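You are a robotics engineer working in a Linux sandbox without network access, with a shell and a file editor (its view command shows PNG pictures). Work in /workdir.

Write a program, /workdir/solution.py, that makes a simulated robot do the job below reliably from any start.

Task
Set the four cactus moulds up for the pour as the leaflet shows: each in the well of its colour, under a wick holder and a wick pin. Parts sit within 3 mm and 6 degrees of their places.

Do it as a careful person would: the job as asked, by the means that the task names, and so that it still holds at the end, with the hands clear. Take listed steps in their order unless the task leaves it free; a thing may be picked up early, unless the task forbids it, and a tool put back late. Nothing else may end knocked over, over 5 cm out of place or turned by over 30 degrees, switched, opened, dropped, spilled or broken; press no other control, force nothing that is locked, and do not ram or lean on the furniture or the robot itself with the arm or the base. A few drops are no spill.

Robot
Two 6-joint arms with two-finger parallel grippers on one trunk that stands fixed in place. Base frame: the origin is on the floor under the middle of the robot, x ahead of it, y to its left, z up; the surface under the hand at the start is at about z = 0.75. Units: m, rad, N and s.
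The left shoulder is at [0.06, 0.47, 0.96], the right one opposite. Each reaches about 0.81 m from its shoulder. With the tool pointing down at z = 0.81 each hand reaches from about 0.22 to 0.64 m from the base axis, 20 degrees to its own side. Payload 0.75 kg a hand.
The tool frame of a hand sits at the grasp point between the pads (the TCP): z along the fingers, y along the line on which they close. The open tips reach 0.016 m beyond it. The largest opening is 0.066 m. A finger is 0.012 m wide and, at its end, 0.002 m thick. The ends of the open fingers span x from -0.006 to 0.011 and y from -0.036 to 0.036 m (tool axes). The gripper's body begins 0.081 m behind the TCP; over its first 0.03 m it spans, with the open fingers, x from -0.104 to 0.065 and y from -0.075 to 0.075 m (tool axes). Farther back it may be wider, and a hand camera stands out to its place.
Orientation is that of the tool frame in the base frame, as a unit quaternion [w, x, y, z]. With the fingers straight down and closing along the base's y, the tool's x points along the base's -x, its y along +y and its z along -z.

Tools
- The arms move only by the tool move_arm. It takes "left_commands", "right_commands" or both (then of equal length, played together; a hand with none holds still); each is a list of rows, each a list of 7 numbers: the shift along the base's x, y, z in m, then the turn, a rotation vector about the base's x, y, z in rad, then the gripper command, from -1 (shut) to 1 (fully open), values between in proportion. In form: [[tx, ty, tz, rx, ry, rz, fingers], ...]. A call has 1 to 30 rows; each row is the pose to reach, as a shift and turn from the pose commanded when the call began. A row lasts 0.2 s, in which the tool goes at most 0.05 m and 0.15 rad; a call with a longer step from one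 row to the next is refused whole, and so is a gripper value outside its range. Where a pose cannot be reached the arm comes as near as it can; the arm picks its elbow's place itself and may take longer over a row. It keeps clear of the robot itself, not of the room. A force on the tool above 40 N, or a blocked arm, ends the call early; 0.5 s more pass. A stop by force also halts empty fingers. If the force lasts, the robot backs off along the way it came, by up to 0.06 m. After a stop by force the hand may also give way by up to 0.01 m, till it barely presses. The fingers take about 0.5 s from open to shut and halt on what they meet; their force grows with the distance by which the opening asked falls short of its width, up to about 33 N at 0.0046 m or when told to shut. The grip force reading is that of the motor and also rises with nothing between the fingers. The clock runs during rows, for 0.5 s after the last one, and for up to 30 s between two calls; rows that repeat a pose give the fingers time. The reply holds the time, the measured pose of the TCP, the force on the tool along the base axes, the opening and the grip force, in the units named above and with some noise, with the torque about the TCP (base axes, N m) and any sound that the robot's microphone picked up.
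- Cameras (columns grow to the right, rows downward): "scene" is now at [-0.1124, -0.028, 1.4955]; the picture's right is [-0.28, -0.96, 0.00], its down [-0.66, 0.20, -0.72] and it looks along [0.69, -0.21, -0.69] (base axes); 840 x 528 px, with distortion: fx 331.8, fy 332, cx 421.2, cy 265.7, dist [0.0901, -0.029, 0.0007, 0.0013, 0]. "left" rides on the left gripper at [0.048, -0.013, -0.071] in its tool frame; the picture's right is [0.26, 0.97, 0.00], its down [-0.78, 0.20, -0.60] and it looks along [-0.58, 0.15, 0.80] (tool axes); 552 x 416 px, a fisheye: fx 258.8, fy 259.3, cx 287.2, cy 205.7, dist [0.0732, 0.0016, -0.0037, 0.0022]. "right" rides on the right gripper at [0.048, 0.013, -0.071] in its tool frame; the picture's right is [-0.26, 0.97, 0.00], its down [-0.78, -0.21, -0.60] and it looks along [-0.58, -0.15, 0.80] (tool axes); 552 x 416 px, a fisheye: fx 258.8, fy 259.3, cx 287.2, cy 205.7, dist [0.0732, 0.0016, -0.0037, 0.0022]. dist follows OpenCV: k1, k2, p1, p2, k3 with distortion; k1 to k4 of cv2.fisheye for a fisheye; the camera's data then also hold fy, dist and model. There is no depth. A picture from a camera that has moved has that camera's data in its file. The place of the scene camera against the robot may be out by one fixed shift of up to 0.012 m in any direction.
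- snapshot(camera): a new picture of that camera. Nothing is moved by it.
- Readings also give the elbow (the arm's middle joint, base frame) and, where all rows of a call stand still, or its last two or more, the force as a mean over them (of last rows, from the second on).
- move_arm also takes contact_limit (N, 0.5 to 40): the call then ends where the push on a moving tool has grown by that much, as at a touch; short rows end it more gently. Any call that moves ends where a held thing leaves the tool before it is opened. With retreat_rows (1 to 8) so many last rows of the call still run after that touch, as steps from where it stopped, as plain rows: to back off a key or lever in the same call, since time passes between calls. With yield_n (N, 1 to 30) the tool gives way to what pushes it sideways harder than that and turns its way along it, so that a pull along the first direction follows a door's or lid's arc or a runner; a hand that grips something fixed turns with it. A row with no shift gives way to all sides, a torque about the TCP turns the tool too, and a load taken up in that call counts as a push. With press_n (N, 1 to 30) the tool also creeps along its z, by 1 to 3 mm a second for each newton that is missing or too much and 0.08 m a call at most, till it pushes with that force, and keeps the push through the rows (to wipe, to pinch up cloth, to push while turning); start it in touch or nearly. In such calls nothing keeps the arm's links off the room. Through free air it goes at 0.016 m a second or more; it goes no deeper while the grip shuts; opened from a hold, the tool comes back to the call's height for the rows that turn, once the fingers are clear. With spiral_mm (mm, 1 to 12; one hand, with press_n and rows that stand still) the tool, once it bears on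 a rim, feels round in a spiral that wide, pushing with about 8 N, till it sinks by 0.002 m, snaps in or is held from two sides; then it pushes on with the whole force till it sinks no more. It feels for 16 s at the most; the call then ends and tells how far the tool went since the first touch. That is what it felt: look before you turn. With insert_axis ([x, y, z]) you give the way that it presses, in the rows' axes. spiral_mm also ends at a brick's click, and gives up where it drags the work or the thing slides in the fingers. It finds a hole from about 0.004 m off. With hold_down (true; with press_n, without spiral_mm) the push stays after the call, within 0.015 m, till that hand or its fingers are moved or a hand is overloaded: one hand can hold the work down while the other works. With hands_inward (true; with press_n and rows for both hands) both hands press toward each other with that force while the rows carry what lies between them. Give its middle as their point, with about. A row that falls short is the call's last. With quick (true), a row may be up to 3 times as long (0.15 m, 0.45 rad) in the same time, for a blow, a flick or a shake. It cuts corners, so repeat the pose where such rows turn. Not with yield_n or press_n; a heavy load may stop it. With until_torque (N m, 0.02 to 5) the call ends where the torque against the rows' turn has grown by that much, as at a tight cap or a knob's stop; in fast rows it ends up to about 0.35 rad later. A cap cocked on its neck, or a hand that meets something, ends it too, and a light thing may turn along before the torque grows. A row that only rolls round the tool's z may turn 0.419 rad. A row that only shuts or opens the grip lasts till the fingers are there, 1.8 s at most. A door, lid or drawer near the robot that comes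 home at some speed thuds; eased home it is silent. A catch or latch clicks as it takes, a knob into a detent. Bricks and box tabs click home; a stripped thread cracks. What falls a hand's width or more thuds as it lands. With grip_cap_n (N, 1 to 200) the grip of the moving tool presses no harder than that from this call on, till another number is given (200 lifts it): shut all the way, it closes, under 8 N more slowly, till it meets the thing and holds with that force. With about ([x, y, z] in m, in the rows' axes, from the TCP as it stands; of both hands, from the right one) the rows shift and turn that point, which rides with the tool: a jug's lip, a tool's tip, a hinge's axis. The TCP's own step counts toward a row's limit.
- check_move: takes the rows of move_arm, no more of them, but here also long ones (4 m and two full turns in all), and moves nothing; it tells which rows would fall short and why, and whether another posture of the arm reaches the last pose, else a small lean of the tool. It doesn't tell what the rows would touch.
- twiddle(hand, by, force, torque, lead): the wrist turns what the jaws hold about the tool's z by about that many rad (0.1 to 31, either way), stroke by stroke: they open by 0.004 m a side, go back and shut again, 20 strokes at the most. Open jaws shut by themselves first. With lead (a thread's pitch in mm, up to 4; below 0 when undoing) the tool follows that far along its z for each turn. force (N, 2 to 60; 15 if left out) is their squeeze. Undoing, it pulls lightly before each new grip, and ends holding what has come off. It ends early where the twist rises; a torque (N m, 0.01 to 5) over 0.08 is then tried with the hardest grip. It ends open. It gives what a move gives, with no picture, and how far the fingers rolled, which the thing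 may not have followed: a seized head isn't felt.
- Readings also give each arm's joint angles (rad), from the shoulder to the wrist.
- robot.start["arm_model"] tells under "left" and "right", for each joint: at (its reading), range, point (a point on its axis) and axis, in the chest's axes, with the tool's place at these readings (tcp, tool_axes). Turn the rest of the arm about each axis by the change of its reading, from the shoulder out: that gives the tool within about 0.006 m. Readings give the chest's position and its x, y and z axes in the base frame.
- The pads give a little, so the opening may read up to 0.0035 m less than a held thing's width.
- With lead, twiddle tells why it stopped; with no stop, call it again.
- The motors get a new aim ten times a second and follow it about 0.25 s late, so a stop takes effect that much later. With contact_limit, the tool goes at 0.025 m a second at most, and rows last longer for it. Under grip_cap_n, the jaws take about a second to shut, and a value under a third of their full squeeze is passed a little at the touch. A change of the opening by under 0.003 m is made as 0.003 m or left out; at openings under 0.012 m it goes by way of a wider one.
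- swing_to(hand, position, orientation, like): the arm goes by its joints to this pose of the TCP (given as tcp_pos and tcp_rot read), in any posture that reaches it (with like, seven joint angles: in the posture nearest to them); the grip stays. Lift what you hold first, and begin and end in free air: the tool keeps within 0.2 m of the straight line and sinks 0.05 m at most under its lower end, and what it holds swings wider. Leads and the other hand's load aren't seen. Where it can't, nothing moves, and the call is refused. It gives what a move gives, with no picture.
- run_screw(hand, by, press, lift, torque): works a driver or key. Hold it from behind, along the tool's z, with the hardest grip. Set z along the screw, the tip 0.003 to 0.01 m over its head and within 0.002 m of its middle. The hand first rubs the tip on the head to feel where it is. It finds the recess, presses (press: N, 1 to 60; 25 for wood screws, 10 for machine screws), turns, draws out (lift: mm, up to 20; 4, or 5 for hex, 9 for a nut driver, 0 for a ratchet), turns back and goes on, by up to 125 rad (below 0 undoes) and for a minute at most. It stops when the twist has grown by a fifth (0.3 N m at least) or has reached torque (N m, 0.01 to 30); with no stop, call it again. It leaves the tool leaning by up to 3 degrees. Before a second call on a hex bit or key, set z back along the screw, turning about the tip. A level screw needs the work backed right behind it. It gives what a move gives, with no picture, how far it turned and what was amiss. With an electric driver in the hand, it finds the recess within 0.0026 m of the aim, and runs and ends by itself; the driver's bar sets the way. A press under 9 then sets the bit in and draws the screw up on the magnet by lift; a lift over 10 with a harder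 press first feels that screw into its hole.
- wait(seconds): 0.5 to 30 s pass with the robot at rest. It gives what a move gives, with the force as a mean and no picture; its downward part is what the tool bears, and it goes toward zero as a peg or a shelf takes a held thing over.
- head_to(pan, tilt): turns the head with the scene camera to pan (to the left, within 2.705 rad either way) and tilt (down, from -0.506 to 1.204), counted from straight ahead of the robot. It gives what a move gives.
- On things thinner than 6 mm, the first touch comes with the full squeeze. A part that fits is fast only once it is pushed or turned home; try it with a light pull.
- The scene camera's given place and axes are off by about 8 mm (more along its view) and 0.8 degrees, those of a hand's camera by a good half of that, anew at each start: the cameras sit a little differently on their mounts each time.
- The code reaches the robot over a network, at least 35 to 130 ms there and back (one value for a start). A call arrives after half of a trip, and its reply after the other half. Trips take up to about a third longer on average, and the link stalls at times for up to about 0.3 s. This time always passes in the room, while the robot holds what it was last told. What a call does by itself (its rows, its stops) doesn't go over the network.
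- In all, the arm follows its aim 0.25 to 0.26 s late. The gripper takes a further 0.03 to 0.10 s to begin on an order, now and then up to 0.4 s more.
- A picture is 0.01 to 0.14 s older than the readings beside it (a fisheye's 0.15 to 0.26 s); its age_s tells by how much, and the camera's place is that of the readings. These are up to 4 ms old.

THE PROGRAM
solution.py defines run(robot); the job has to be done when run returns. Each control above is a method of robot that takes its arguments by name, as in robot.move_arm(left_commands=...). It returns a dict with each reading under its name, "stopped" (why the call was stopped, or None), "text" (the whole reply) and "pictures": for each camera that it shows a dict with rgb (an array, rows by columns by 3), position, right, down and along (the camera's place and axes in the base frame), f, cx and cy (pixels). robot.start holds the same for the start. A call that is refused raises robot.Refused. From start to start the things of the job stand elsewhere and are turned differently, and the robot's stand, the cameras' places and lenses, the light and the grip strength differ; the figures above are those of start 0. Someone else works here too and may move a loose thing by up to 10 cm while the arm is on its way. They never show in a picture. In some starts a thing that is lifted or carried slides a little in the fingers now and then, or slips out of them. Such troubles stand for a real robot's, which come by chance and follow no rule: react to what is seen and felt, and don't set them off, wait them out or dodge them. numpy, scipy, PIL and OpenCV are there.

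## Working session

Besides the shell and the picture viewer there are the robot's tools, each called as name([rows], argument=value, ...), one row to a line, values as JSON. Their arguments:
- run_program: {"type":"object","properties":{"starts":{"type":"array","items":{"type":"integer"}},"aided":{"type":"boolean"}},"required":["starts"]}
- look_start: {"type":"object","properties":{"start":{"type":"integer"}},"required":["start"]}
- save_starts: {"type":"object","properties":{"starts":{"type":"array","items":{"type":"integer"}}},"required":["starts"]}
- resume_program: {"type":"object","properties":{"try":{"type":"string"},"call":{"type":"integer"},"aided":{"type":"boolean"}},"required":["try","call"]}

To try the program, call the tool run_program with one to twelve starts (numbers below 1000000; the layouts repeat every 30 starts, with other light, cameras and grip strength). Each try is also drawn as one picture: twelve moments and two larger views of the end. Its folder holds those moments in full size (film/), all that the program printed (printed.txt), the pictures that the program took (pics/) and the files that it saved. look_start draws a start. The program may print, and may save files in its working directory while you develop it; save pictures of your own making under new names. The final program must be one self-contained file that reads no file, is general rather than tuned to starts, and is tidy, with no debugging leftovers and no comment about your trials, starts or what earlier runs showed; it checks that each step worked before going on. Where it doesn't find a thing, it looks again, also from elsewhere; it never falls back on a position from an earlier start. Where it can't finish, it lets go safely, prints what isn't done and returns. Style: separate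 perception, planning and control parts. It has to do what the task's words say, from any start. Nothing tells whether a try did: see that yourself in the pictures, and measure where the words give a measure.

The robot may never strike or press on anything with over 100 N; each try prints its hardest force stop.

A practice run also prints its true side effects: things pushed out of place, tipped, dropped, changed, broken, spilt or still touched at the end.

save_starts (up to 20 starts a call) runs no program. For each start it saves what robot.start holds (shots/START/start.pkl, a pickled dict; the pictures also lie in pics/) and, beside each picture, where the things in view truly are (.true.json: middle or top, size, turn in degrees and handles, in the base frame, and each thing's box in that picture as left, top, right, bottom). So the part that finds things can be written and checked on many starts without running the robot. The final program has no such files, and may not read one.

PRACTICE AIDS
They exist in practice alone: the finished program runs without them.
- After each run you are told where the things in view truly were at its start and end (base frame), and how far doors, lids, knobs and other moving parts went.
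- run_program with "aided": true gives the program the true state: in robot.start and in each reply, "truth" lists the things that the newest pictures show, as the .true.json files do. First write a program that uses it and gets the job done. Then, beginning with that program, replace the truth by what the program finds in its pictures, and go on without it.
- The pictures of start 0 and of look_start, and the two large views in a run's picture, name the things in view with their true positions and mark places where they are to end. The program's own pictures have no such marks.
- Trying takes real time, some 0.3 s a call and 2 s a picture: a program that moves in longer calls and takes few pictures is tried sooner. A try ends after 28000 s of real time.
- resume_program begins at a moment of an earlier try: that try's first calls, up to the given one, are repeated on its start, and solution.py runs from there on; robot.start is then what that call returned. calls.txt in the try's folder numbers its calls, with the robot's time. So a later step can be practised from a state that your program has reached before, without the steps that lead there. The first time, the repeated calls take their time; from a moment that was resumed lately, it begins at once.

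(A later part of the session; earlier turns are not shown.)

```bash
cd /workdir; cat src/00_geometry.py src/10_shapes.py
```

```text
"""Sets four cactus moulds up for the pour: mould, wick holder and wick pin at each well.

Parts of the file:
  geometry    poses and rotations
  shapes      what the kit and the fingers look like
  perception  cameras, fitting shapes to pictures, finding things
  planning    the arm's kinematics, choice of hand and grasp
  control     moving a soft arm exactly
  the job     pick, place, check, and what to do after a mishap

A pose is a 4x4 matrix.  A small change of a pose is [turn, shift] in its own axes.
Lengths are in metres and angles in radians.
"""
from collections import Counter, namedtuple
from itertools import product

import cv2
import numpy as np
from scipy.linalg import block_diag
from scipy.spatial import ConvexHull
from scipy.spatial.transform import Rotation

# ============================================================================ geometry

MM = 1e-3
DEG = np.pi / 180
X, Y, Z = np.eye(3)


def turn(vector):
    """The rotation matrix of a rotation vector."""
    return cv2.Rodrigues(np.asarray(vector, float))[0]


def turn_vector(matrix):
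    return Rotation.from_matrix(matrix).as_rotvec()


def pose(rotation=None, position=(0, 0, 0)):
    T = np.eye(4)
    T[:3, 3] = position
    if rotation is not None:
        T[:3, :3] = rotation
    return T


def inverse(T):
    return pose(T[:3, :3].T, -T[:3, :3].T @ T[:3, 3])


def transform(T, points):
    return np.asarray(points) @ T[:3, :3].T + T[:3, 3]


def nudged(T, change):
    return T @ pose(turn(change[:3]), change[3:])


def change_between(A, B):
    """The change that takes pose A to pose B."""
    D = inverse(A) @ B
    return np.r_[turn_vector(D[:3, :3]), D[:3, 3]]


def shifted(T, shift):
    """The pose T moved along the axes of the frame it is given in."""
    return pose(T[:3, :3], T[:3, 3] + shift)


def adjoint(T):
    """Takes a change given in the axes of T to the frame that T is given in."""
    R = T[:3, :3]
    return np.block([[R, np.zeros((3, 3))], [np.cross(T[:3, 3], R.T).T, R]])


def reframed(doubt, T):
    """A covariance given in the axes of T, in the frame that T is given in."""
    return adjoint(T) @ doubt @ adjoint(T).T


def unit(v):
    return v / np.maximum(np.linalg.norm(v, axis=-1, keepdims=True), 1e-12)


def angle_between(a, b):
    return float(np.arccos(np.clip(unit(a) @ unit(b), -1, 1)))


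def heading(direction):
    return float(np.arctan2(direction[1], direction[0]))


def towards(direction):
    """The least rotation that takes z to this direction."""
    return turn(unit(np.cross(Z, direction) + 1e-9 * X) * angle_between(Z, direction))


def spin(angle):
    return pose(turn(Z * angle))


def spread(turns, shifts):
    """A covariance of a pose from standard deviations in degrees and millimetres."""
    return np.diag(np.r_[np.broadcast_to(turns, 3) * DEG, np.broadcast_to(shifts, 3) * MM] ** 2)


# ============================================================================== shapes
# A shape has its origin in the middle of its foot, with z up.  It gives
#   edges(eye)  the edges that show from a viewpoint
#   solids      convex bodies that hide what lies behind them
#   pieces      the corners of convex bodies that a hand must keep clear of
#   points      points on its outline, to search for it by
#   probe       how far to either side of that outline its colour and the ground's are looked for

COLOURS = ("purple", "yellow", "blue", "pink")
RGB = {
    "wood": (170, 115, 75), "wood side": (85, 55, 32), "post": (225, 170, 115),
    "post side": (135, 88, 48), "brass": (170, 100, 25), "board": (140, 138, 138),
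    "border": (215, 180, 130), "white": (208, 198, 188), "white side": (125, 118, 108),
    "holder": (225, 172, 100), "hole": (95, 58, 35), "black": (45, 40, 42), "shadow": (90, 88, 88),
    "purple ring": (170, 120, 190), "yellow ring": (228, 198, 92),
    "blue ring": (155, 185, 220), "pink ring": (245, 162, 178),
    "purple": (135, 88, 165), "yellow": (205, 172, 48), "blue": (85, 135, 178), "pink": (205, 105, 135),
}
GROUNDS = ("board", "shadow", "wood", "white")
DARK_FLOOR = 15.0           # added to a pixel's value before it is used in a ratio

# point, tangent, outward direction, expected colour step outward (zero: any), weight in a fit, and how sure it is to show
Edges = namedtuple("Edges", "point tangent outward step weight sure")


def log_colour(name):
    return np.log(np.array(RGB[name]) + DARK_FLOOR)


def colour_step(inner, outer):
    return log_colour(outer) - log_colour(inner)


def hue(logs):
    """Log colours without their brightness, which shading makes unreliable."""
    return logs - logs.mean(-1, keepdims=True)


def make_edges(point, tangent, outward, step, weight=1.0):
    shape = np.shape(point)
    return Edges(np.asarray(point), np.broadcast_to(tangent, shape), np.broadcast_to(outward, shape),
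                 np.broadcast_to(step, shape), np.broadcast_to(weight, shape[:1]), np.ones(shape[0]))


def join(parts):
    return Edges(*(np.concatenate(column) for column in zip(*parts)))


def select(edges, which):
    return Edges(*(column[which] for column in edges))


def moved_edges(edges, T):
    R = T[:3, :3]
    return edges._replace(point=transform(T, edges.point), tangent=edges.tangent @ R.T, outward=edges.outward @ R.T)


def line(a, b, count, outward, step, weight=1.0):
    a, b = np.array(a, float), np.array(b, float)
    along = (np.arange(count)[:, None] + 0.5) / count
    return make_edges(a + (b - a) * along, unit(b - a), np.array(outward, float), step, weight)


def spokes(count, first=0.0, last=2 * np.pi):
    angle = first + (last - first) * (np.arange(count) + 0.5) / count
    return np.stack([np.cos(angle), np.sin(angle), 0 * angle], 1)


def circle(centre, radius, count, step, weight=1.0, first=0.0, last=2 * np.pi):
    out = spokes(count, first, last)
    return make_edges(np.array(centre) + radius * out, np.cross(Z, out), out, step, weight)


def rod_sides(foot, radius, low, high, count, eye, step, weight=1.0):
    """The two outlines of an upright rod, as seen from eye."""
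    foot = np.array([foot[0], foot[1], 0.0])
    towards = (eye - foot) * [1, 1, 0]
    cosine = radius / max(np.linalg.norm(towards), 1.01 * radius)
    towards = unit(towards)
    parts = []
    for side in (-1, 1):
        out = towards * cosine + side * np.cross(Z, towards) * np.sqrt(1 - cosine ** 2)
        parts.append(line(foot + radius * out + Z * low, foot + radius * out + Z * high, count, out, step, weight))
    return join(parts)


def box_top(centre, half, height, inset, pitch, eye, to_side, to_ground, weight=1.0):
    """The rim of a box's top.  A rim whose side face shows only as a sliver is left out."""
    centre, parts = np.array(centre, float), []
    for axis in (0, 1):
        along, reach = np.eye(3)[1 - axis], half[1 - axis] - inset
        for side in (-1, 1):
            out = side * np.eye(3)[axis]
            middle = centre + out * half[axis]
            rim = line(middle - along * reach, middle + along * reach, max(2, int(2 * reach / pitch)), out, to_ground, weight)
            sight = eye - rim.point
            side_angle = height * (sight @ out) / np.sum(sight ** 2, 1)
            rim = rim._replace(step=np.where(side_angle[:, None] > 0, to_side, to_ground))
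            parts.append(select(rim, (side_angle < 0) | (side_angle > 0.012)))
    return join(parts)


def outline(points, eye, count, step, weight=1.0):
    """The outline of the convex body round these points, as seen from eye."""
    axis = unit(points.mean(0) - eye)
    across = unit(np.cross(axis, np.eye(3)[np.argmin(np.abs(axis))]))
    plane = np.array([across, np.cross(axis, across)])
    flat = (points - eye) @ plane.T / ((points - eye) @ axis)[:, None]
    corner = ConvexHull(flat).vertices
    after = np.roll(corner, -1)
    sides = flat[after] - flat[corner]
    length = np.linalg.norm(sides, axis=1)
    ends = np.cumsum(length)
    at = (np.arange(count) + 0.5) / count * ends[-1]
    k = np.searchsorted(ends, at)
    share = ((at - ends[k]) / length[k] + 1)[:, None]
    first, second = points[corner[k]], points[after[k]]
    outward = unit(sides[k] @ [[0, -1], [1, 0]]) @ plane
    return make_edges(first + share * (second - first), unit(second - first), outward, step, weight)


def lathe(profile, count=36):
    """Points on a body of revolution with this list of (radius, height)."""
    return np.vstack([radius * spokes(count) + Z * height for radius, height in profile])


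def solid(points):
    """The faces (normal, offset) of the convex body round these points."""
    return np.unique(np.round(ConvexHull(points).equations, 7), axis=0)


def filled(corners, counts):
    """A grid of points in a body whose eight corners are listed like those of a box."""
    points = np.reshape(corners, (2, 2, 2, 3))
    for axis, count in enumerate(counts):
        share = np.linspace(0, 1, count)
        points = np.moveaxis(np.tensordot(np.stack([1 - share, share], 1), points, (1, axis)), 0, axis)
    return points.reshape(-1, 3)


def box_corners(centre, half_x, half_y, low, high):
    return np.array([[centre[0] + i * half_x, centre[1] + j * half_y, z]
                     for i in (-1, 1) for j in (-1, 1) for z in (low, high)])


class Stand:
    """The wooden stand: four wells along y, each ringed in its colour, between two posts with pegs."""
    HALF = (53.8 * MM, 164.9 * MM)
    TOP, WELL, WELL_FLOOR, POST_TOP, PEG_TOP = 22.4 * MM, 26.5 * MM, 8 * MM, 49 * MM, 60 * MM
    RING, POST_X, POST_HALF, PEG = (28.13 * MM, 31.8 * MM), 41 * MM, 6.85 * MM, 1.73 * MM
    WELL_Y = dict(zip(COLOURS, (-120 * MM, -40 * MM, 40 * MM, 120 * MM)))
    colour, probe = "wood", 12 * MM

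    def __init__(self):
        self.posts = [(side * self.POST_X, y) for y in self.WELL_Y.values() for side in (-1, 1)]
        self.points = box_corners((0, 0), *self.HALF, 0, self.TOP - 0.5 * MM)
        blocks = [self.points] + [box_corners(post, 7 * MM, 7 * MM, 0, self.POST_TOP - 0.3 * MM) for post in self.posts]
        self.solids = [solid(block) for block in blocks]
        self.pieces = blocks + [box_corners(post, self.PEG, self.PEG, 0, self.PEG_TOP) for post in self.posts]
        self.pits = [self.WELL * spokes(24) + [0, y, self.WELL_FLOOR] for y in self.WELL_Y.values()]

    def edges(self, eye):
        parts = [box_top((0, 0, self.TOP - 0.4 * MM), self.HALF, self.TOP, 8 * MM, 7 * MM, eye,
                         colour_step("wood", "wood side"), hue(colour_step("wood", "board")), 0.4)]
        for colour, y in self.WELL_Y.items():
            step = colour_step("wood", colour + " ring")
            parts.append(circle((0, y, self.TOP), self.RING[0], 40, step))
            parts.append(circle((0, y, self.TOP), self.RING[1], 40, -step))
        for post in self.posts:
            parts.append(box_top((*post, self.POST_TOP), (self.POST_HALF,) * 2, self.POST_TOP - self.TOP, 1 * MM,
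                                 2.9 * MM, eye, colour_step("post", "post side"), colour_step("post", "wood")))
            parts.append(rod_sides(post, self.PEG, self.POST_TOP + 2 * MM, self.PEG_TOP - 3 * MM, 3, eye,
                                   colour_step("brass", "post"), 0.7))
        return join(parts)


class Board:
    """The board under the kit, with its border, the holders' rails and the pins' block.  Its origin is on its face."""
    HALF, BORDER, THICKNESS = (130 * MM, 360 * MM), 3.7 * MM, 9 * MM
    STAND = (60 * MM, 0, 0)
    RAILS = ((25 * MM, -270 * MM), (95 * MM, -270 * MM))
    RAIL_HALF, RAIL_TOP = (3.9 * MM, 75 * MM), 12 * MM
    BLOCK, BLOCK_HALF, BLOCK_TOP = (-70 * MM, -245 * MM), (11.9 * MM, 90 * MM), 47 * MM
    BLOCK_HOLES = np.array([[-70, -170 - 50 * k, 47] for k in range(4)]) * MM
    probe = 12 * MM

    def __init__(self):
        self.solids = [solid(box_corners(self.BLOCK, *self.BLOCK_HALF, 0, self.BLOCK_TOP - 0.3 * MM))]
        self.pieces = [box_corners((0, 0), *self.HALF, -self.THICKNESS, 0),
                       box_corners(self.BLOCK, *self.BLOCK_HALF, 0, self.BLOCK_TOP)]
        self.pieces += [box_corners(rail, *self.RAIL_HALF, 0, self.RAIL_TOP) for rail in self.RAILS]
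        self.pits = [box_corners(hole, 2 * MM, 2 * MM, 0, 0) for hole in self.BLOCK_HOLES]

    def edges(self, eye):
        step = colour_step("board", "border")
        inner = np.array(self.HALF) - self.BORDER
        to_side, to_board = colour_step("white", "white side"), colour_step("white", "board")
        parts = []
        for half, sign in ((inner, 1), (self.HALF, -1)):
            for axis in (0, 1):
                along = np.eye(3)[1 - axis] * (half[1 - axis] - 15 * MM)
                for side in (-1, 1):
                    out = side * np.eye(3)[axis]
                    middle = out * half[axis]
                    parts.append(line(middle - along, middle + along, (60, 24)[axis], out, sign * step, 0.7))
        for rail in self.RAILS:
            parts.append(box_top((*rail, self.RAIL_TOP), self.RAIL_HALF, self.RAIL_TOP, 1.5 * MM, 5 * MM, eye,
                                 to_side, to_board, 0.7))
        parts.append(box_top((*self.BLOCK, self.BLOCK_TOP), self.BLOCK_HALF, self.BLOCK_TOP, 3 * MM, 4.5 * MM, eye,
                             to_side, to_board))
        return join(parts)


class Mould:
    """A ribbed barrel with a star-shaped mouth, and a hole for the wick in its base."""
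    WIDTH, HEIGHT = 51 * MM, 40 * MM
    PROFILE = ((24.1 * MM, 0), (25.4 * MM, 7 * MM), (25.35 * MM, 32 * MM), (23.1 * MM, 40 * MM))
    SYMMETRY, STAR, HOLE = 16, (20 * MM, 14.5 * MM), 2.1 * MM
    probe, middle = 6 * MM, Z * 20 * MM

    def __init__(self, colour, squash=np.eye(3)):
        self.colour = colour
        self.points = lathe(self.PROFILE) @ squash
        self.solids = [solid(lathe([(23.5 * MM, 2 * MM), (23.5 * MM, 39 * MM)], 12) @ squash)]
        self.pieces = [self.points]
        half = np.pi / self.SYMMETRY
        corners = spokes(2 * self.SYMMETRY, -half / 2, 2 * np.pi - half / 2) * np.tile(self.STAR, self.SYMMETRY)[:, None]
        corners = (corners + Z * self.HEIGHT) @ squash
        self.star = join([line(a + 0.2 * (b - a), a + 0.8 * (b - a), 2, unit(np.cross(b - a, Z)), np.full(3, 0.7))
                          for a, b in zip(corners, np.roll(corners, -1, 0))])
        self.hole = circle((0, 0, 0), self.HOLE, 12, np.full(3, 0.7))

    def squeezed(self, direction, width):
        """This mould as it looks when pressed to that width along that direction."""
        whole = self.HEIGHT if abs(direction[2]) > 0.7 else self.WIDTH
        return Mould(self.colour, np.eye(3) - np.outer(direction, direction) * max(1 - width / whole, 0))

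    def edges(self, eye):
        ends = (self.star, eye - Z * self.HEIGHT), (self.hole, -eye)
        return join([outline(self.points, eye, 70, 0, 0.6)] + [edges for edges, way in ends if unit(way)[2] > 0.3])


class Holder:
    """A flat stick along x with round ends, chamfered edges and three countersunk holes."""
    LENGTH, WIDTH, HEIGHT, CHAMFER, SYMMETRY = 111.8 * MM, 13.8 * MM, 5 * MM, 0.8 * MM, 2
    HOLES = ((-41 * MM, 3.47 * MM), (0.0, 2.95 * MM), (41 * MM, 3.47 * MM))
    colour, probe, middle = "holder", 4 * MM, Z * 2.5 * MM

    def __init__(self):
        self.solids = [solid(box_corners((0, 0), 52 * MM, 6.3 * MM, 0.7 * MM, self.HEIGHT - 0.3 * MM))]
        disc = lathe(((self.WIDTH / 2, 0), (self.WIDTH / 2, self.HEIGHT)), 12)
        self.points = np.vstack([disc + X * x for x in np.linspace(-0.5, 0.5, 15) * (self.LENGTH - self.WIDTH)])
        self.pieces = [self.points]
        top, straight, rim = self.HEIGHT, (self.LENGTH - self.WIDTH) / 2, []
        for side in (-1, 1):
            y, first = side * self.WIDTH / 2, -side * np.pi / 2
            rim.append(line((-straight, y, top), (straight, y, top), 18, side * Y, 0, 0.5))
            rim.append(circle((side * straight, 0, top), self.WIDTH / 2, 8, 0, 0.7, first, first + np.pi))
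        self.rim = join(rim)
        self.holes = join([circle((x, 0, top), radius, 16, colour_step("hole", "holder"), 1.3) for x, radius in self.HOLES])

    def edges(self, eye):
        """The rim is the outline, except where a side shows: there it lies somewhere on the way down to that darker side."""
        rim, chamfer = self.rim, self.CHAMFER
        facing = np.sum(unit(eye - rim.point) * rim.outward, 1)[:, None]
        cases = [facing > 0.25, facing > 0, facing > -0.7]
        inward = np.select(cases, [chamfer / 2, chamfer / 4, 0], chamfer)
        down = np.select(cases, [chamfer / 2, self.HEIGHT / 2, chamfer], 0)
        rim = rim._replace(point=rim.point - inward * rim.outward - down * Z, weight=rim.weight * (1 - 0.4 * cases[1][:, 0]),
                           step=cases[0] * np.array([-0.5, -0.5, -0.4]))
        return join([rim, self.holes])


class Pin:
    """A pointed steel shaft under a black head.  Its origin is the tip."""
    WIDTH, HEIGHT, SHAFT, SYMMETRY = 14 * MM, 60 * MM, 44 * MM, 24
    HEAD = ((5 * MM, SHAFT), (7 * MM, 46 * MM), (7 * MM, 58 * MM), (5.05 * MM, HEIGHT))
    RADIUS, POINT = 1.25 * MM, 4 * MM
    colour, probe, middle = "black", 4 * MM, Z * 52 * MM

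    def __init__(self, held=False):
        self.shaft_sure = 1 if held else 0.2        # steel hardly shows on the grey board
        self.points = lathe(self.HEAD, 24)
        self.solids = [solid(lathe(((6.4 * MM, 45.5 * MM), (6.4 * MM, 58.5 * MM)), 12))]
        self.pieces = [self.points, lathe([(self.RADIUS, z) for z in np.linspace(0, self.SHAFT, 8)], 4)]
        self.cone = lathe(((0.55 * MM, 0), (self.RADIUS, self.POINT), (self.RADIUS, 2 * self.POINT)), 12)

    def edges(self, eye):
        point, low, high = outline(self.cone, eye, 16, 0, 1.2), 1.2 * self.POINT, self.SHAFT - 8 * MM
        count = int(angle_between(eye - Z * low, eye - Z * high) / 0.008) + 2       # the longer it looks, the more it counts
        shaft = join([rod_sides((0, 0), self.RADIUS, low, high, count, eye, 0, 0.7), select(point, point.point[:, 2] < 0.9 * self.POINT)])
        return join([outline(self.points, eye, 28, colour_step("black", "white side")), shaft._replace(sure=shaft.sure * self.shaft_sure)])


class Fingers:
    """The two fingers at some opening, in the tool frame."""
    TIP, TIP_HALF_WIDTH, WIDEST = np.array([2.5, 0, 16]) * MM, 5.5 * MM, 66 * MM
    WEDGE = np.array([[-1.2, 0, 16], [7, 0, 16], [-1.2, 2, 16], [8.4, 2, 16], [-29, 7.7, -60], [27, 8.2, -60],
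                      [-25, 35, -60], [23.5, 35, -60]]) * MM
    KNUCKLE = np.array([[x, y, z] for x, z in ((18, -27), (28, -38), (31, -50), (28, -65), (0, -65))
                        for y in (0.11 * (16 - z), 35)]) * MM

    def __init__(self, width):
        self.width = width
        self.solids = [solid(self.placed(part, side)) for side in (-1, 1) for part in (self.WEDGE, self.KNUCKLE)]

    def placed(self, points, side):
        return (points + Y * self.width / 2) * [1, side, 1]

    def edges(self, eye):
        lines = (((9.06, 3.42, 12.72), (14.09, 14.55, -12.7), 12, (1, 1, 0)),
                 ((4.6, 0, 16), (0.2, 0, 16.05), 5, (0, 0, 1)),
                 ((-2.7, 0.32, 12), (-20.8, 5.37, -37.3), 14, (-1, -1, 0)))
        return join([line(*self.placed(np.array([a, b]) * MM, side), count, np.array(outward) * [1, side, 1],
                          colour_step("black", "board")) for side in (-1, 1) for a, b, count, outward in lines])

    def skin(self):
        """Points all over both fingers."""
        points = np.vstack([filled(self.WEDGE, (12, 3, 4)), self.KNUCKLE])
        return np.vstack([self.placed(points, side) for side in (-1, 1)])
```

```bash
cd /workdir; export OMP_NUM_THREADS=1; python3 dev/an.py show 034_start628 200 260 | cut -c1-200; cat runs/034_start628/printed.txt; cat dev/t20.py; cat dev/ed.py
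```

```text
201 look [0.1 0.3 0.0] 0.0° board:100 
202 shut w 45.7 f 11.1
203 look [-0.1 -0.1 -0.1] 0.0° board:100 load:84 dload [0.1 -0.0 0.3 -0.0 0.1 0.2] togoal [-0.0 266.0 -7.5] tilt 0.2 E[0.0 1.0 0.5] t0
204  mv l g   [0.0 0.0 26.4] err [0.4 -0.7 -1.5] 0.1° w 45.7 F [0.4 -0.2 -2.3]
205 look [0.0 -0.3 -0.1] 0.0° board:96 load:84 dload [-0.0 0.1 -0.0 0.0 -0.0 -0.0] togoal [0.5 264.8 17.2] tilt 0.2 E[0.6 0.9 0.2] t0
--- place [0.0 120.0 8.0]
206  mv l   F [0.0 0.0 50.6] err [1.2 -1.0 -1.1] 0.2° w 45.7 F [0.4 -0.8 -3.0]
207  mv l   F [-1.6 -183.9 1.1] err [-1.1 -0.8 1.6] 0.4° w 45.7 F [-3.5 6.5 -1.0]
208  mv l   F [1.1 0.8 -32.9] err [-0.3 -0.4 -0.8] 0.2° w 45.7 F [0.3 -0.8 0.8]
209 look [-0.1 -0.4 -0.9] 0.3° board:100 stand:87 load:82 dload [-0.0 -0.0 -0.0 -0.0 -0.0 -0.0] togoal [-0.3 -0.7 34.6] tilt 0.4 E[-0.4 0.2 0.6] t1
210  mv l g F [0.5 0.9 -11.2] err [-0.3 -0.4 0.3] 0.3° w 45.7 F [0.4 -0.4 0.9]
211 look [0.2 -0.1 -0.1] 0.1° board:100 stand:81 load:78 dload [0.0 -0.0 0.0 -0.0 0.0 0.0] togoal [0.1 -0.4 23.6] tilt 0.4 E[0.0 -0.4 0.6] t1
212  mv l g F [0.1 0.4 -6.2] err [-0.5 1.7 -3.0] 0.6° w 45.7 F [-1.8 2.0 0.3]
213 look [-0.1 -0.1 -0.1] 0.0° board:100 stand:79 load:77 dload [-0.0 -0.0 -0.0 -0.0 0.0 0.0] togoal [-0.8 2.0 14.2] tilt 0.6 E[-0.7 -0.2 0.2] t0
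214  mv l g   [0.0 0.0 16.2] err [-0.0 0.2 -0.7] 0.3° w 45.7 F [1.5 -1.6 -2.7]
215 look [-0.2 -0.1 -0.0] 0.0° board:100 stand:87 load:78 dload [-0.0 -0.0 -0.0 -0.0 -0.0 -0.0] togoal [-1.2 2.2 29.7] tilt 0.8 E[0.0 -0.1 -0.3] t1
216  mv l g F [0.9 -1.8 -6.3] err [-0.6 1.4 -0.5] 0.1° w 45.7 F [-1.4 1.8 -0.7]
217 look [0.1 0.0 -0.1] 0.0° board:100 stand:84 load:81 dload [-0.0 0.0 0.0 0.0 0.0 0.0] togoal [-0.4 1.5 22.8] tilt 0.0 E[-0.4 0.4 -0.2] t0
218  mv l g F [0.4 -1.5 -5.4] err [0.5 -0.2 1.1] 0.3° w 45.7 F [-2.6 4.6 0.7]
219 look [0.0 0.0 -0.0] 0.1° board:100 stand:84 load:80 dload [-0.0 -0.0 0.0 -0.0 0.0 0.0] togoal [0.5 -0.2 18.5] tilt 0.2 E[-0.5 -0.1 0.5] t0
220  mv l g   [-0.5 0.1 -10.1] err [0.4 -0.6 1.5] 0.3° w 45.7 F [1.0 -0.3 0.0]
221 look [0.2 -0.0 0.1] 0.0° board:100 stand:77 load:82 dload [-0.0 0.0 0.0 0.0 0.0 -0.0] togoal [0.8 -0.9 10.0] tilt 0.4 E[-0.2 0.2 -0.0] t1
222  mv l g   [-0.7 0.7 -9.3] err [0.4 -0.5 6.8] 0.3° w 45.7 F [-5.3 6.0 7.9]
223 look [0.1 -0.0 0.1] 0.0° board:100 stand:78 load:83 dload [0.2 2.9 0.1 -0.8 -0.0 0.7] togoal [1.0 -1.2 8.0] tilt 3.3 E[0.2 -0.4 -0.1] t4
224  mv l g   [0.0 0.0 22.4] err [0.8 0.2 -0.1] 0.2° w 45.7 F [0.6 -1.5 -2.4]
224 MISHAP the part has come to sit too badly in the fingers
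224 # recover 
225  mv l g   [0.0 0.0 35.7] err [-0.3 0.3 -1.7] 0.3° w 45.7 F [1.1 -0.5 -2.2]
226 swing_to None
227 look [-0.3 -0.3 -0.2] 0.1° board:100 stand:93 load:81 dload [-0.0 0.7 -0.0 -0.3 0.0 0.2] togoal [1.0 -1.5 64.8] tilt 4.1 E[-0.0 0.5 -0.3] t5
===== ('Mould', 'pink')
227 # set_down 
--- place [-1.0 305.4 0.3]
228  mv l   F [-0.0 185.2 3.8] err [0.8 -0.6 0.6] 0.2° w 45.7 F [3.5 -3.3 -1.9]
229  mv l   F [-0.8 0.6 -55.1] err [-0.9 0.7 1.0] 0.3° w 45.7 F [0.0 0.0 0.3]
230 look [0.5 -0.1 0.4] 0.1° board:100 load:85 dload [0.0 0.4 0.0 -0.1 0.0 0.1] togoal [-0.3 0.4 23.4] tilt 0.5 E[-0.4 0.0 -0.3] t1
231  mv l g F [0.5 -0.7 -13.8] err [-0.9 1.2 -1.9] 0.3° w 45.7 F [-2.4 2.9 0.4]
232 look [0.1 -0.0 0.2] 0.1° board:100 load:85 dload [0.0 0.1 -0.0 -0.0 0.0 0.1] togoal [-0.9 1.1 8.1] tilt 0.2 E[-0.8 0.6 0.3] t0
233  mv l g   [0.8 -1.1 -7.3] err [0.1 0.5 -0.6] 0.1° w 45.7 F [-2.9 1.9 1.4]
234 look [0.0 -0.0 -0.1] 0.0° board:92 load:78 dload [0.0 0.0 0.0 -0.0 0.0 0.1] togoal [0.1 0.5 0.1] tilt 0.1 E[-0.9 -0.0 0.4] t0
236  mv l g F [0.0 0.0 30.0] err [0.8 -0.1 1.1] 0.2° w 57.8 F [-0.1 0.2 -2.9]
237 look [0.2 -0.1 0.1] 0.0° board:100 
===== ('Mould', 'pink')
--- pick Mpi left [402.4 148.5 759.0] lean 15
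238  mv l   F [0.0 0.0 5.5] err [-0.1 0.2 -0.6] 0.2° w 57.8 F [-0.1 -0.4 -2.9]
239  mv l   F [-3.0 2.1 10.2] err [1.3 -0.4 0.7] 0.2° w 57.8 F [4.2 -2.9 -1.6]
241 look [-0.4 -0.0 -0.1] 0.1° board:100 
242  mv l   F [-1.4 0.4 -28.2] err [1.1 0.2 0.0] 0.3° w 65.9 F [-0.2 0.6 0.8]
243 look [0.1 0.1 0.1] 0.1° board:100 
244  mv l g F [-1.2 -0.2 -17.2] err [0.4 0.3 0.1] 0.1° w 65.9 F [1.0 0.4 0.7]
245 look [0.2 0.4 -0.2] 0.1° board:100 
246 shut w 45.9 f 11.0
247 look [0.1 -0.1 0.1] 0.0° board:100 load:85 dload [-0.1 -0.1 -0.1 -0.2 -0.0 -0.1] E[-1.0 0.7 0.1] t0
248  mv l g   [0.0 0.0 26.4] err [-0.4 0.3 -0.4] 0.4° w 45.9 F [0.4 0.3 -2.6]
249 look [0.0 -0.3 -0.0] 0.0° board:96 load:83 dload [-0.0 0.1 -0.0 0.0 0.0 -0.0] E[-0.4 0.7 0.1] t0
--- place [0.0 120.0 8.0]
250  mv l   F [0.0 0.0 49.4] err [-0.9 -0.2 -1.6] 0.2° w 45.9 F [0.4 -0.6 -2.6]
251  mv l   F [2.2 -185.5 1.6] err [-1.1 0.1 -0.5] 0.4° w 45.9 F [-4.3 6.5 -0.6]
252  mv l   F [1.1 -0.1 -30.5] err [-0.7 -0.5 0.4] 0.0° w 45.9 F [1.1 -0.2 1.4]
253 look [0.3 0.1 -0.8] 0.2° board:100 stand:86 load:79 dload [0.0 0.0 0.0 -0.0 0.0 0.0] togoal [-0.1 -0.3 36.1] tilt 0.3 E[-0.2 0.7 0.1] t0
254  mv l g F [0.3 0.3 -12.7] err [-1.0 -0.2 0.2] 0.2° w 45.9 F [-0.9 0.8 0.2]
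255 look [0.1 -0.0 -0.0] 0.1° board:100 stand:82 load:81 dload [0.0 -0.0 0.0 -0.0 0.0 0.0] togoal [-0.7 -0.2 23.5] tilt 0.2 E[-0.7 -0.2 0.5] t0
256  mv l g F [0.8 0.2 -6.1] err [-0.8 1.1 -2.0] 0.3° w 45.9 F [-3.7 4.6 0.1]
257 look [0.0 -0.1 0.1] 0.0° board:100 stand:76 load:82 dload [0.0 -0.0 -0.0 -0.0 0.0 0.0] togoal [-0.9 1.1 15.5] tilt 0.3 E[-0.9 0.0 0.5] t0
258  mv l g   [0.0 0.0 14.9] err [1.0 -0.9 1.6] 0.3° w 45.9 F [2.2 -2.7 -2.1]
259 look [-0.4 -0.0 -0.3] 0.1° board:100 stand:88 load:78 dload [0.0 0.1 -0.0 0.0 0.0 -0.0] togoal [-0.4 0.1 31.7] tilt 0.1 E[-0.4 0.1 -0.3] t0
260  mv l g F [0.4 -0.1 -8.3] err [-0.2 -0.1 1.8] 0.2° w 45.9 F [1.3 -0.2 0.7]
261 look [0.1 -0.1 0.1] 0.1° board:100 stand:82 load:81 dload [-0.0 -0.0 0.0 0.0 -0.0 -0.0] togoal [0.1 -0.4 25.3] tilt 0.2 E[-0.9 -0.4 0.3] t0
50 advance: a part isn't where it was
224 advance: part has come to sit too badly in fingers
calls 522 cpu 41 mishaps 2
exec(open('/workdir/dev/an.py').read().split('\nif __name__')[0])
for d in sorted(glob.glob('/workdir/runs/0[123]*')):
    if not os.path.exists(d+'/log.pkl'): continue
    if d.split('/')[-1][:3]<'017' or d.split('/')[-1][:3] in('022','024','025','027','028','030','031'): continue
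    L=pickle.load(open(d+'/log.pkl','rb')); C=calls(L); last={}
    for n in sorted(C):
        for t in C[n]['reply'].get('truth') or []:
            if t['name'].endswith(' cactus mould'): last[t['name'][:3]]=t
    if last: print(d.split('/')[-1],{k:(round(v.get('turn',v.get('yaw',0)))) for k,v in last.items()})
def sub(f,a,b):
    f='/workdir/src/'+[x for x in __import__('os').listdir('/workdir/src') if x.startswith(str(f))][0]
    s=open(f).read(); assert s.count(a)==1,(f,s.count(a),a); open(f,'w').write(s.replace(a,b))
def between(f,a,z,b):
    f='/workdir/src/'+[x for x in __import__('os').listdir('/workdir/src') if x.startswith(str(f))][0]
    s=open(f).read(); assert s.count(a)==1,(f,s.count(a),a); i=s.index(a); j=s.index(z,i+1) if z else len(s); open(f,'w').write(s[:i]+b+s[j:])
```

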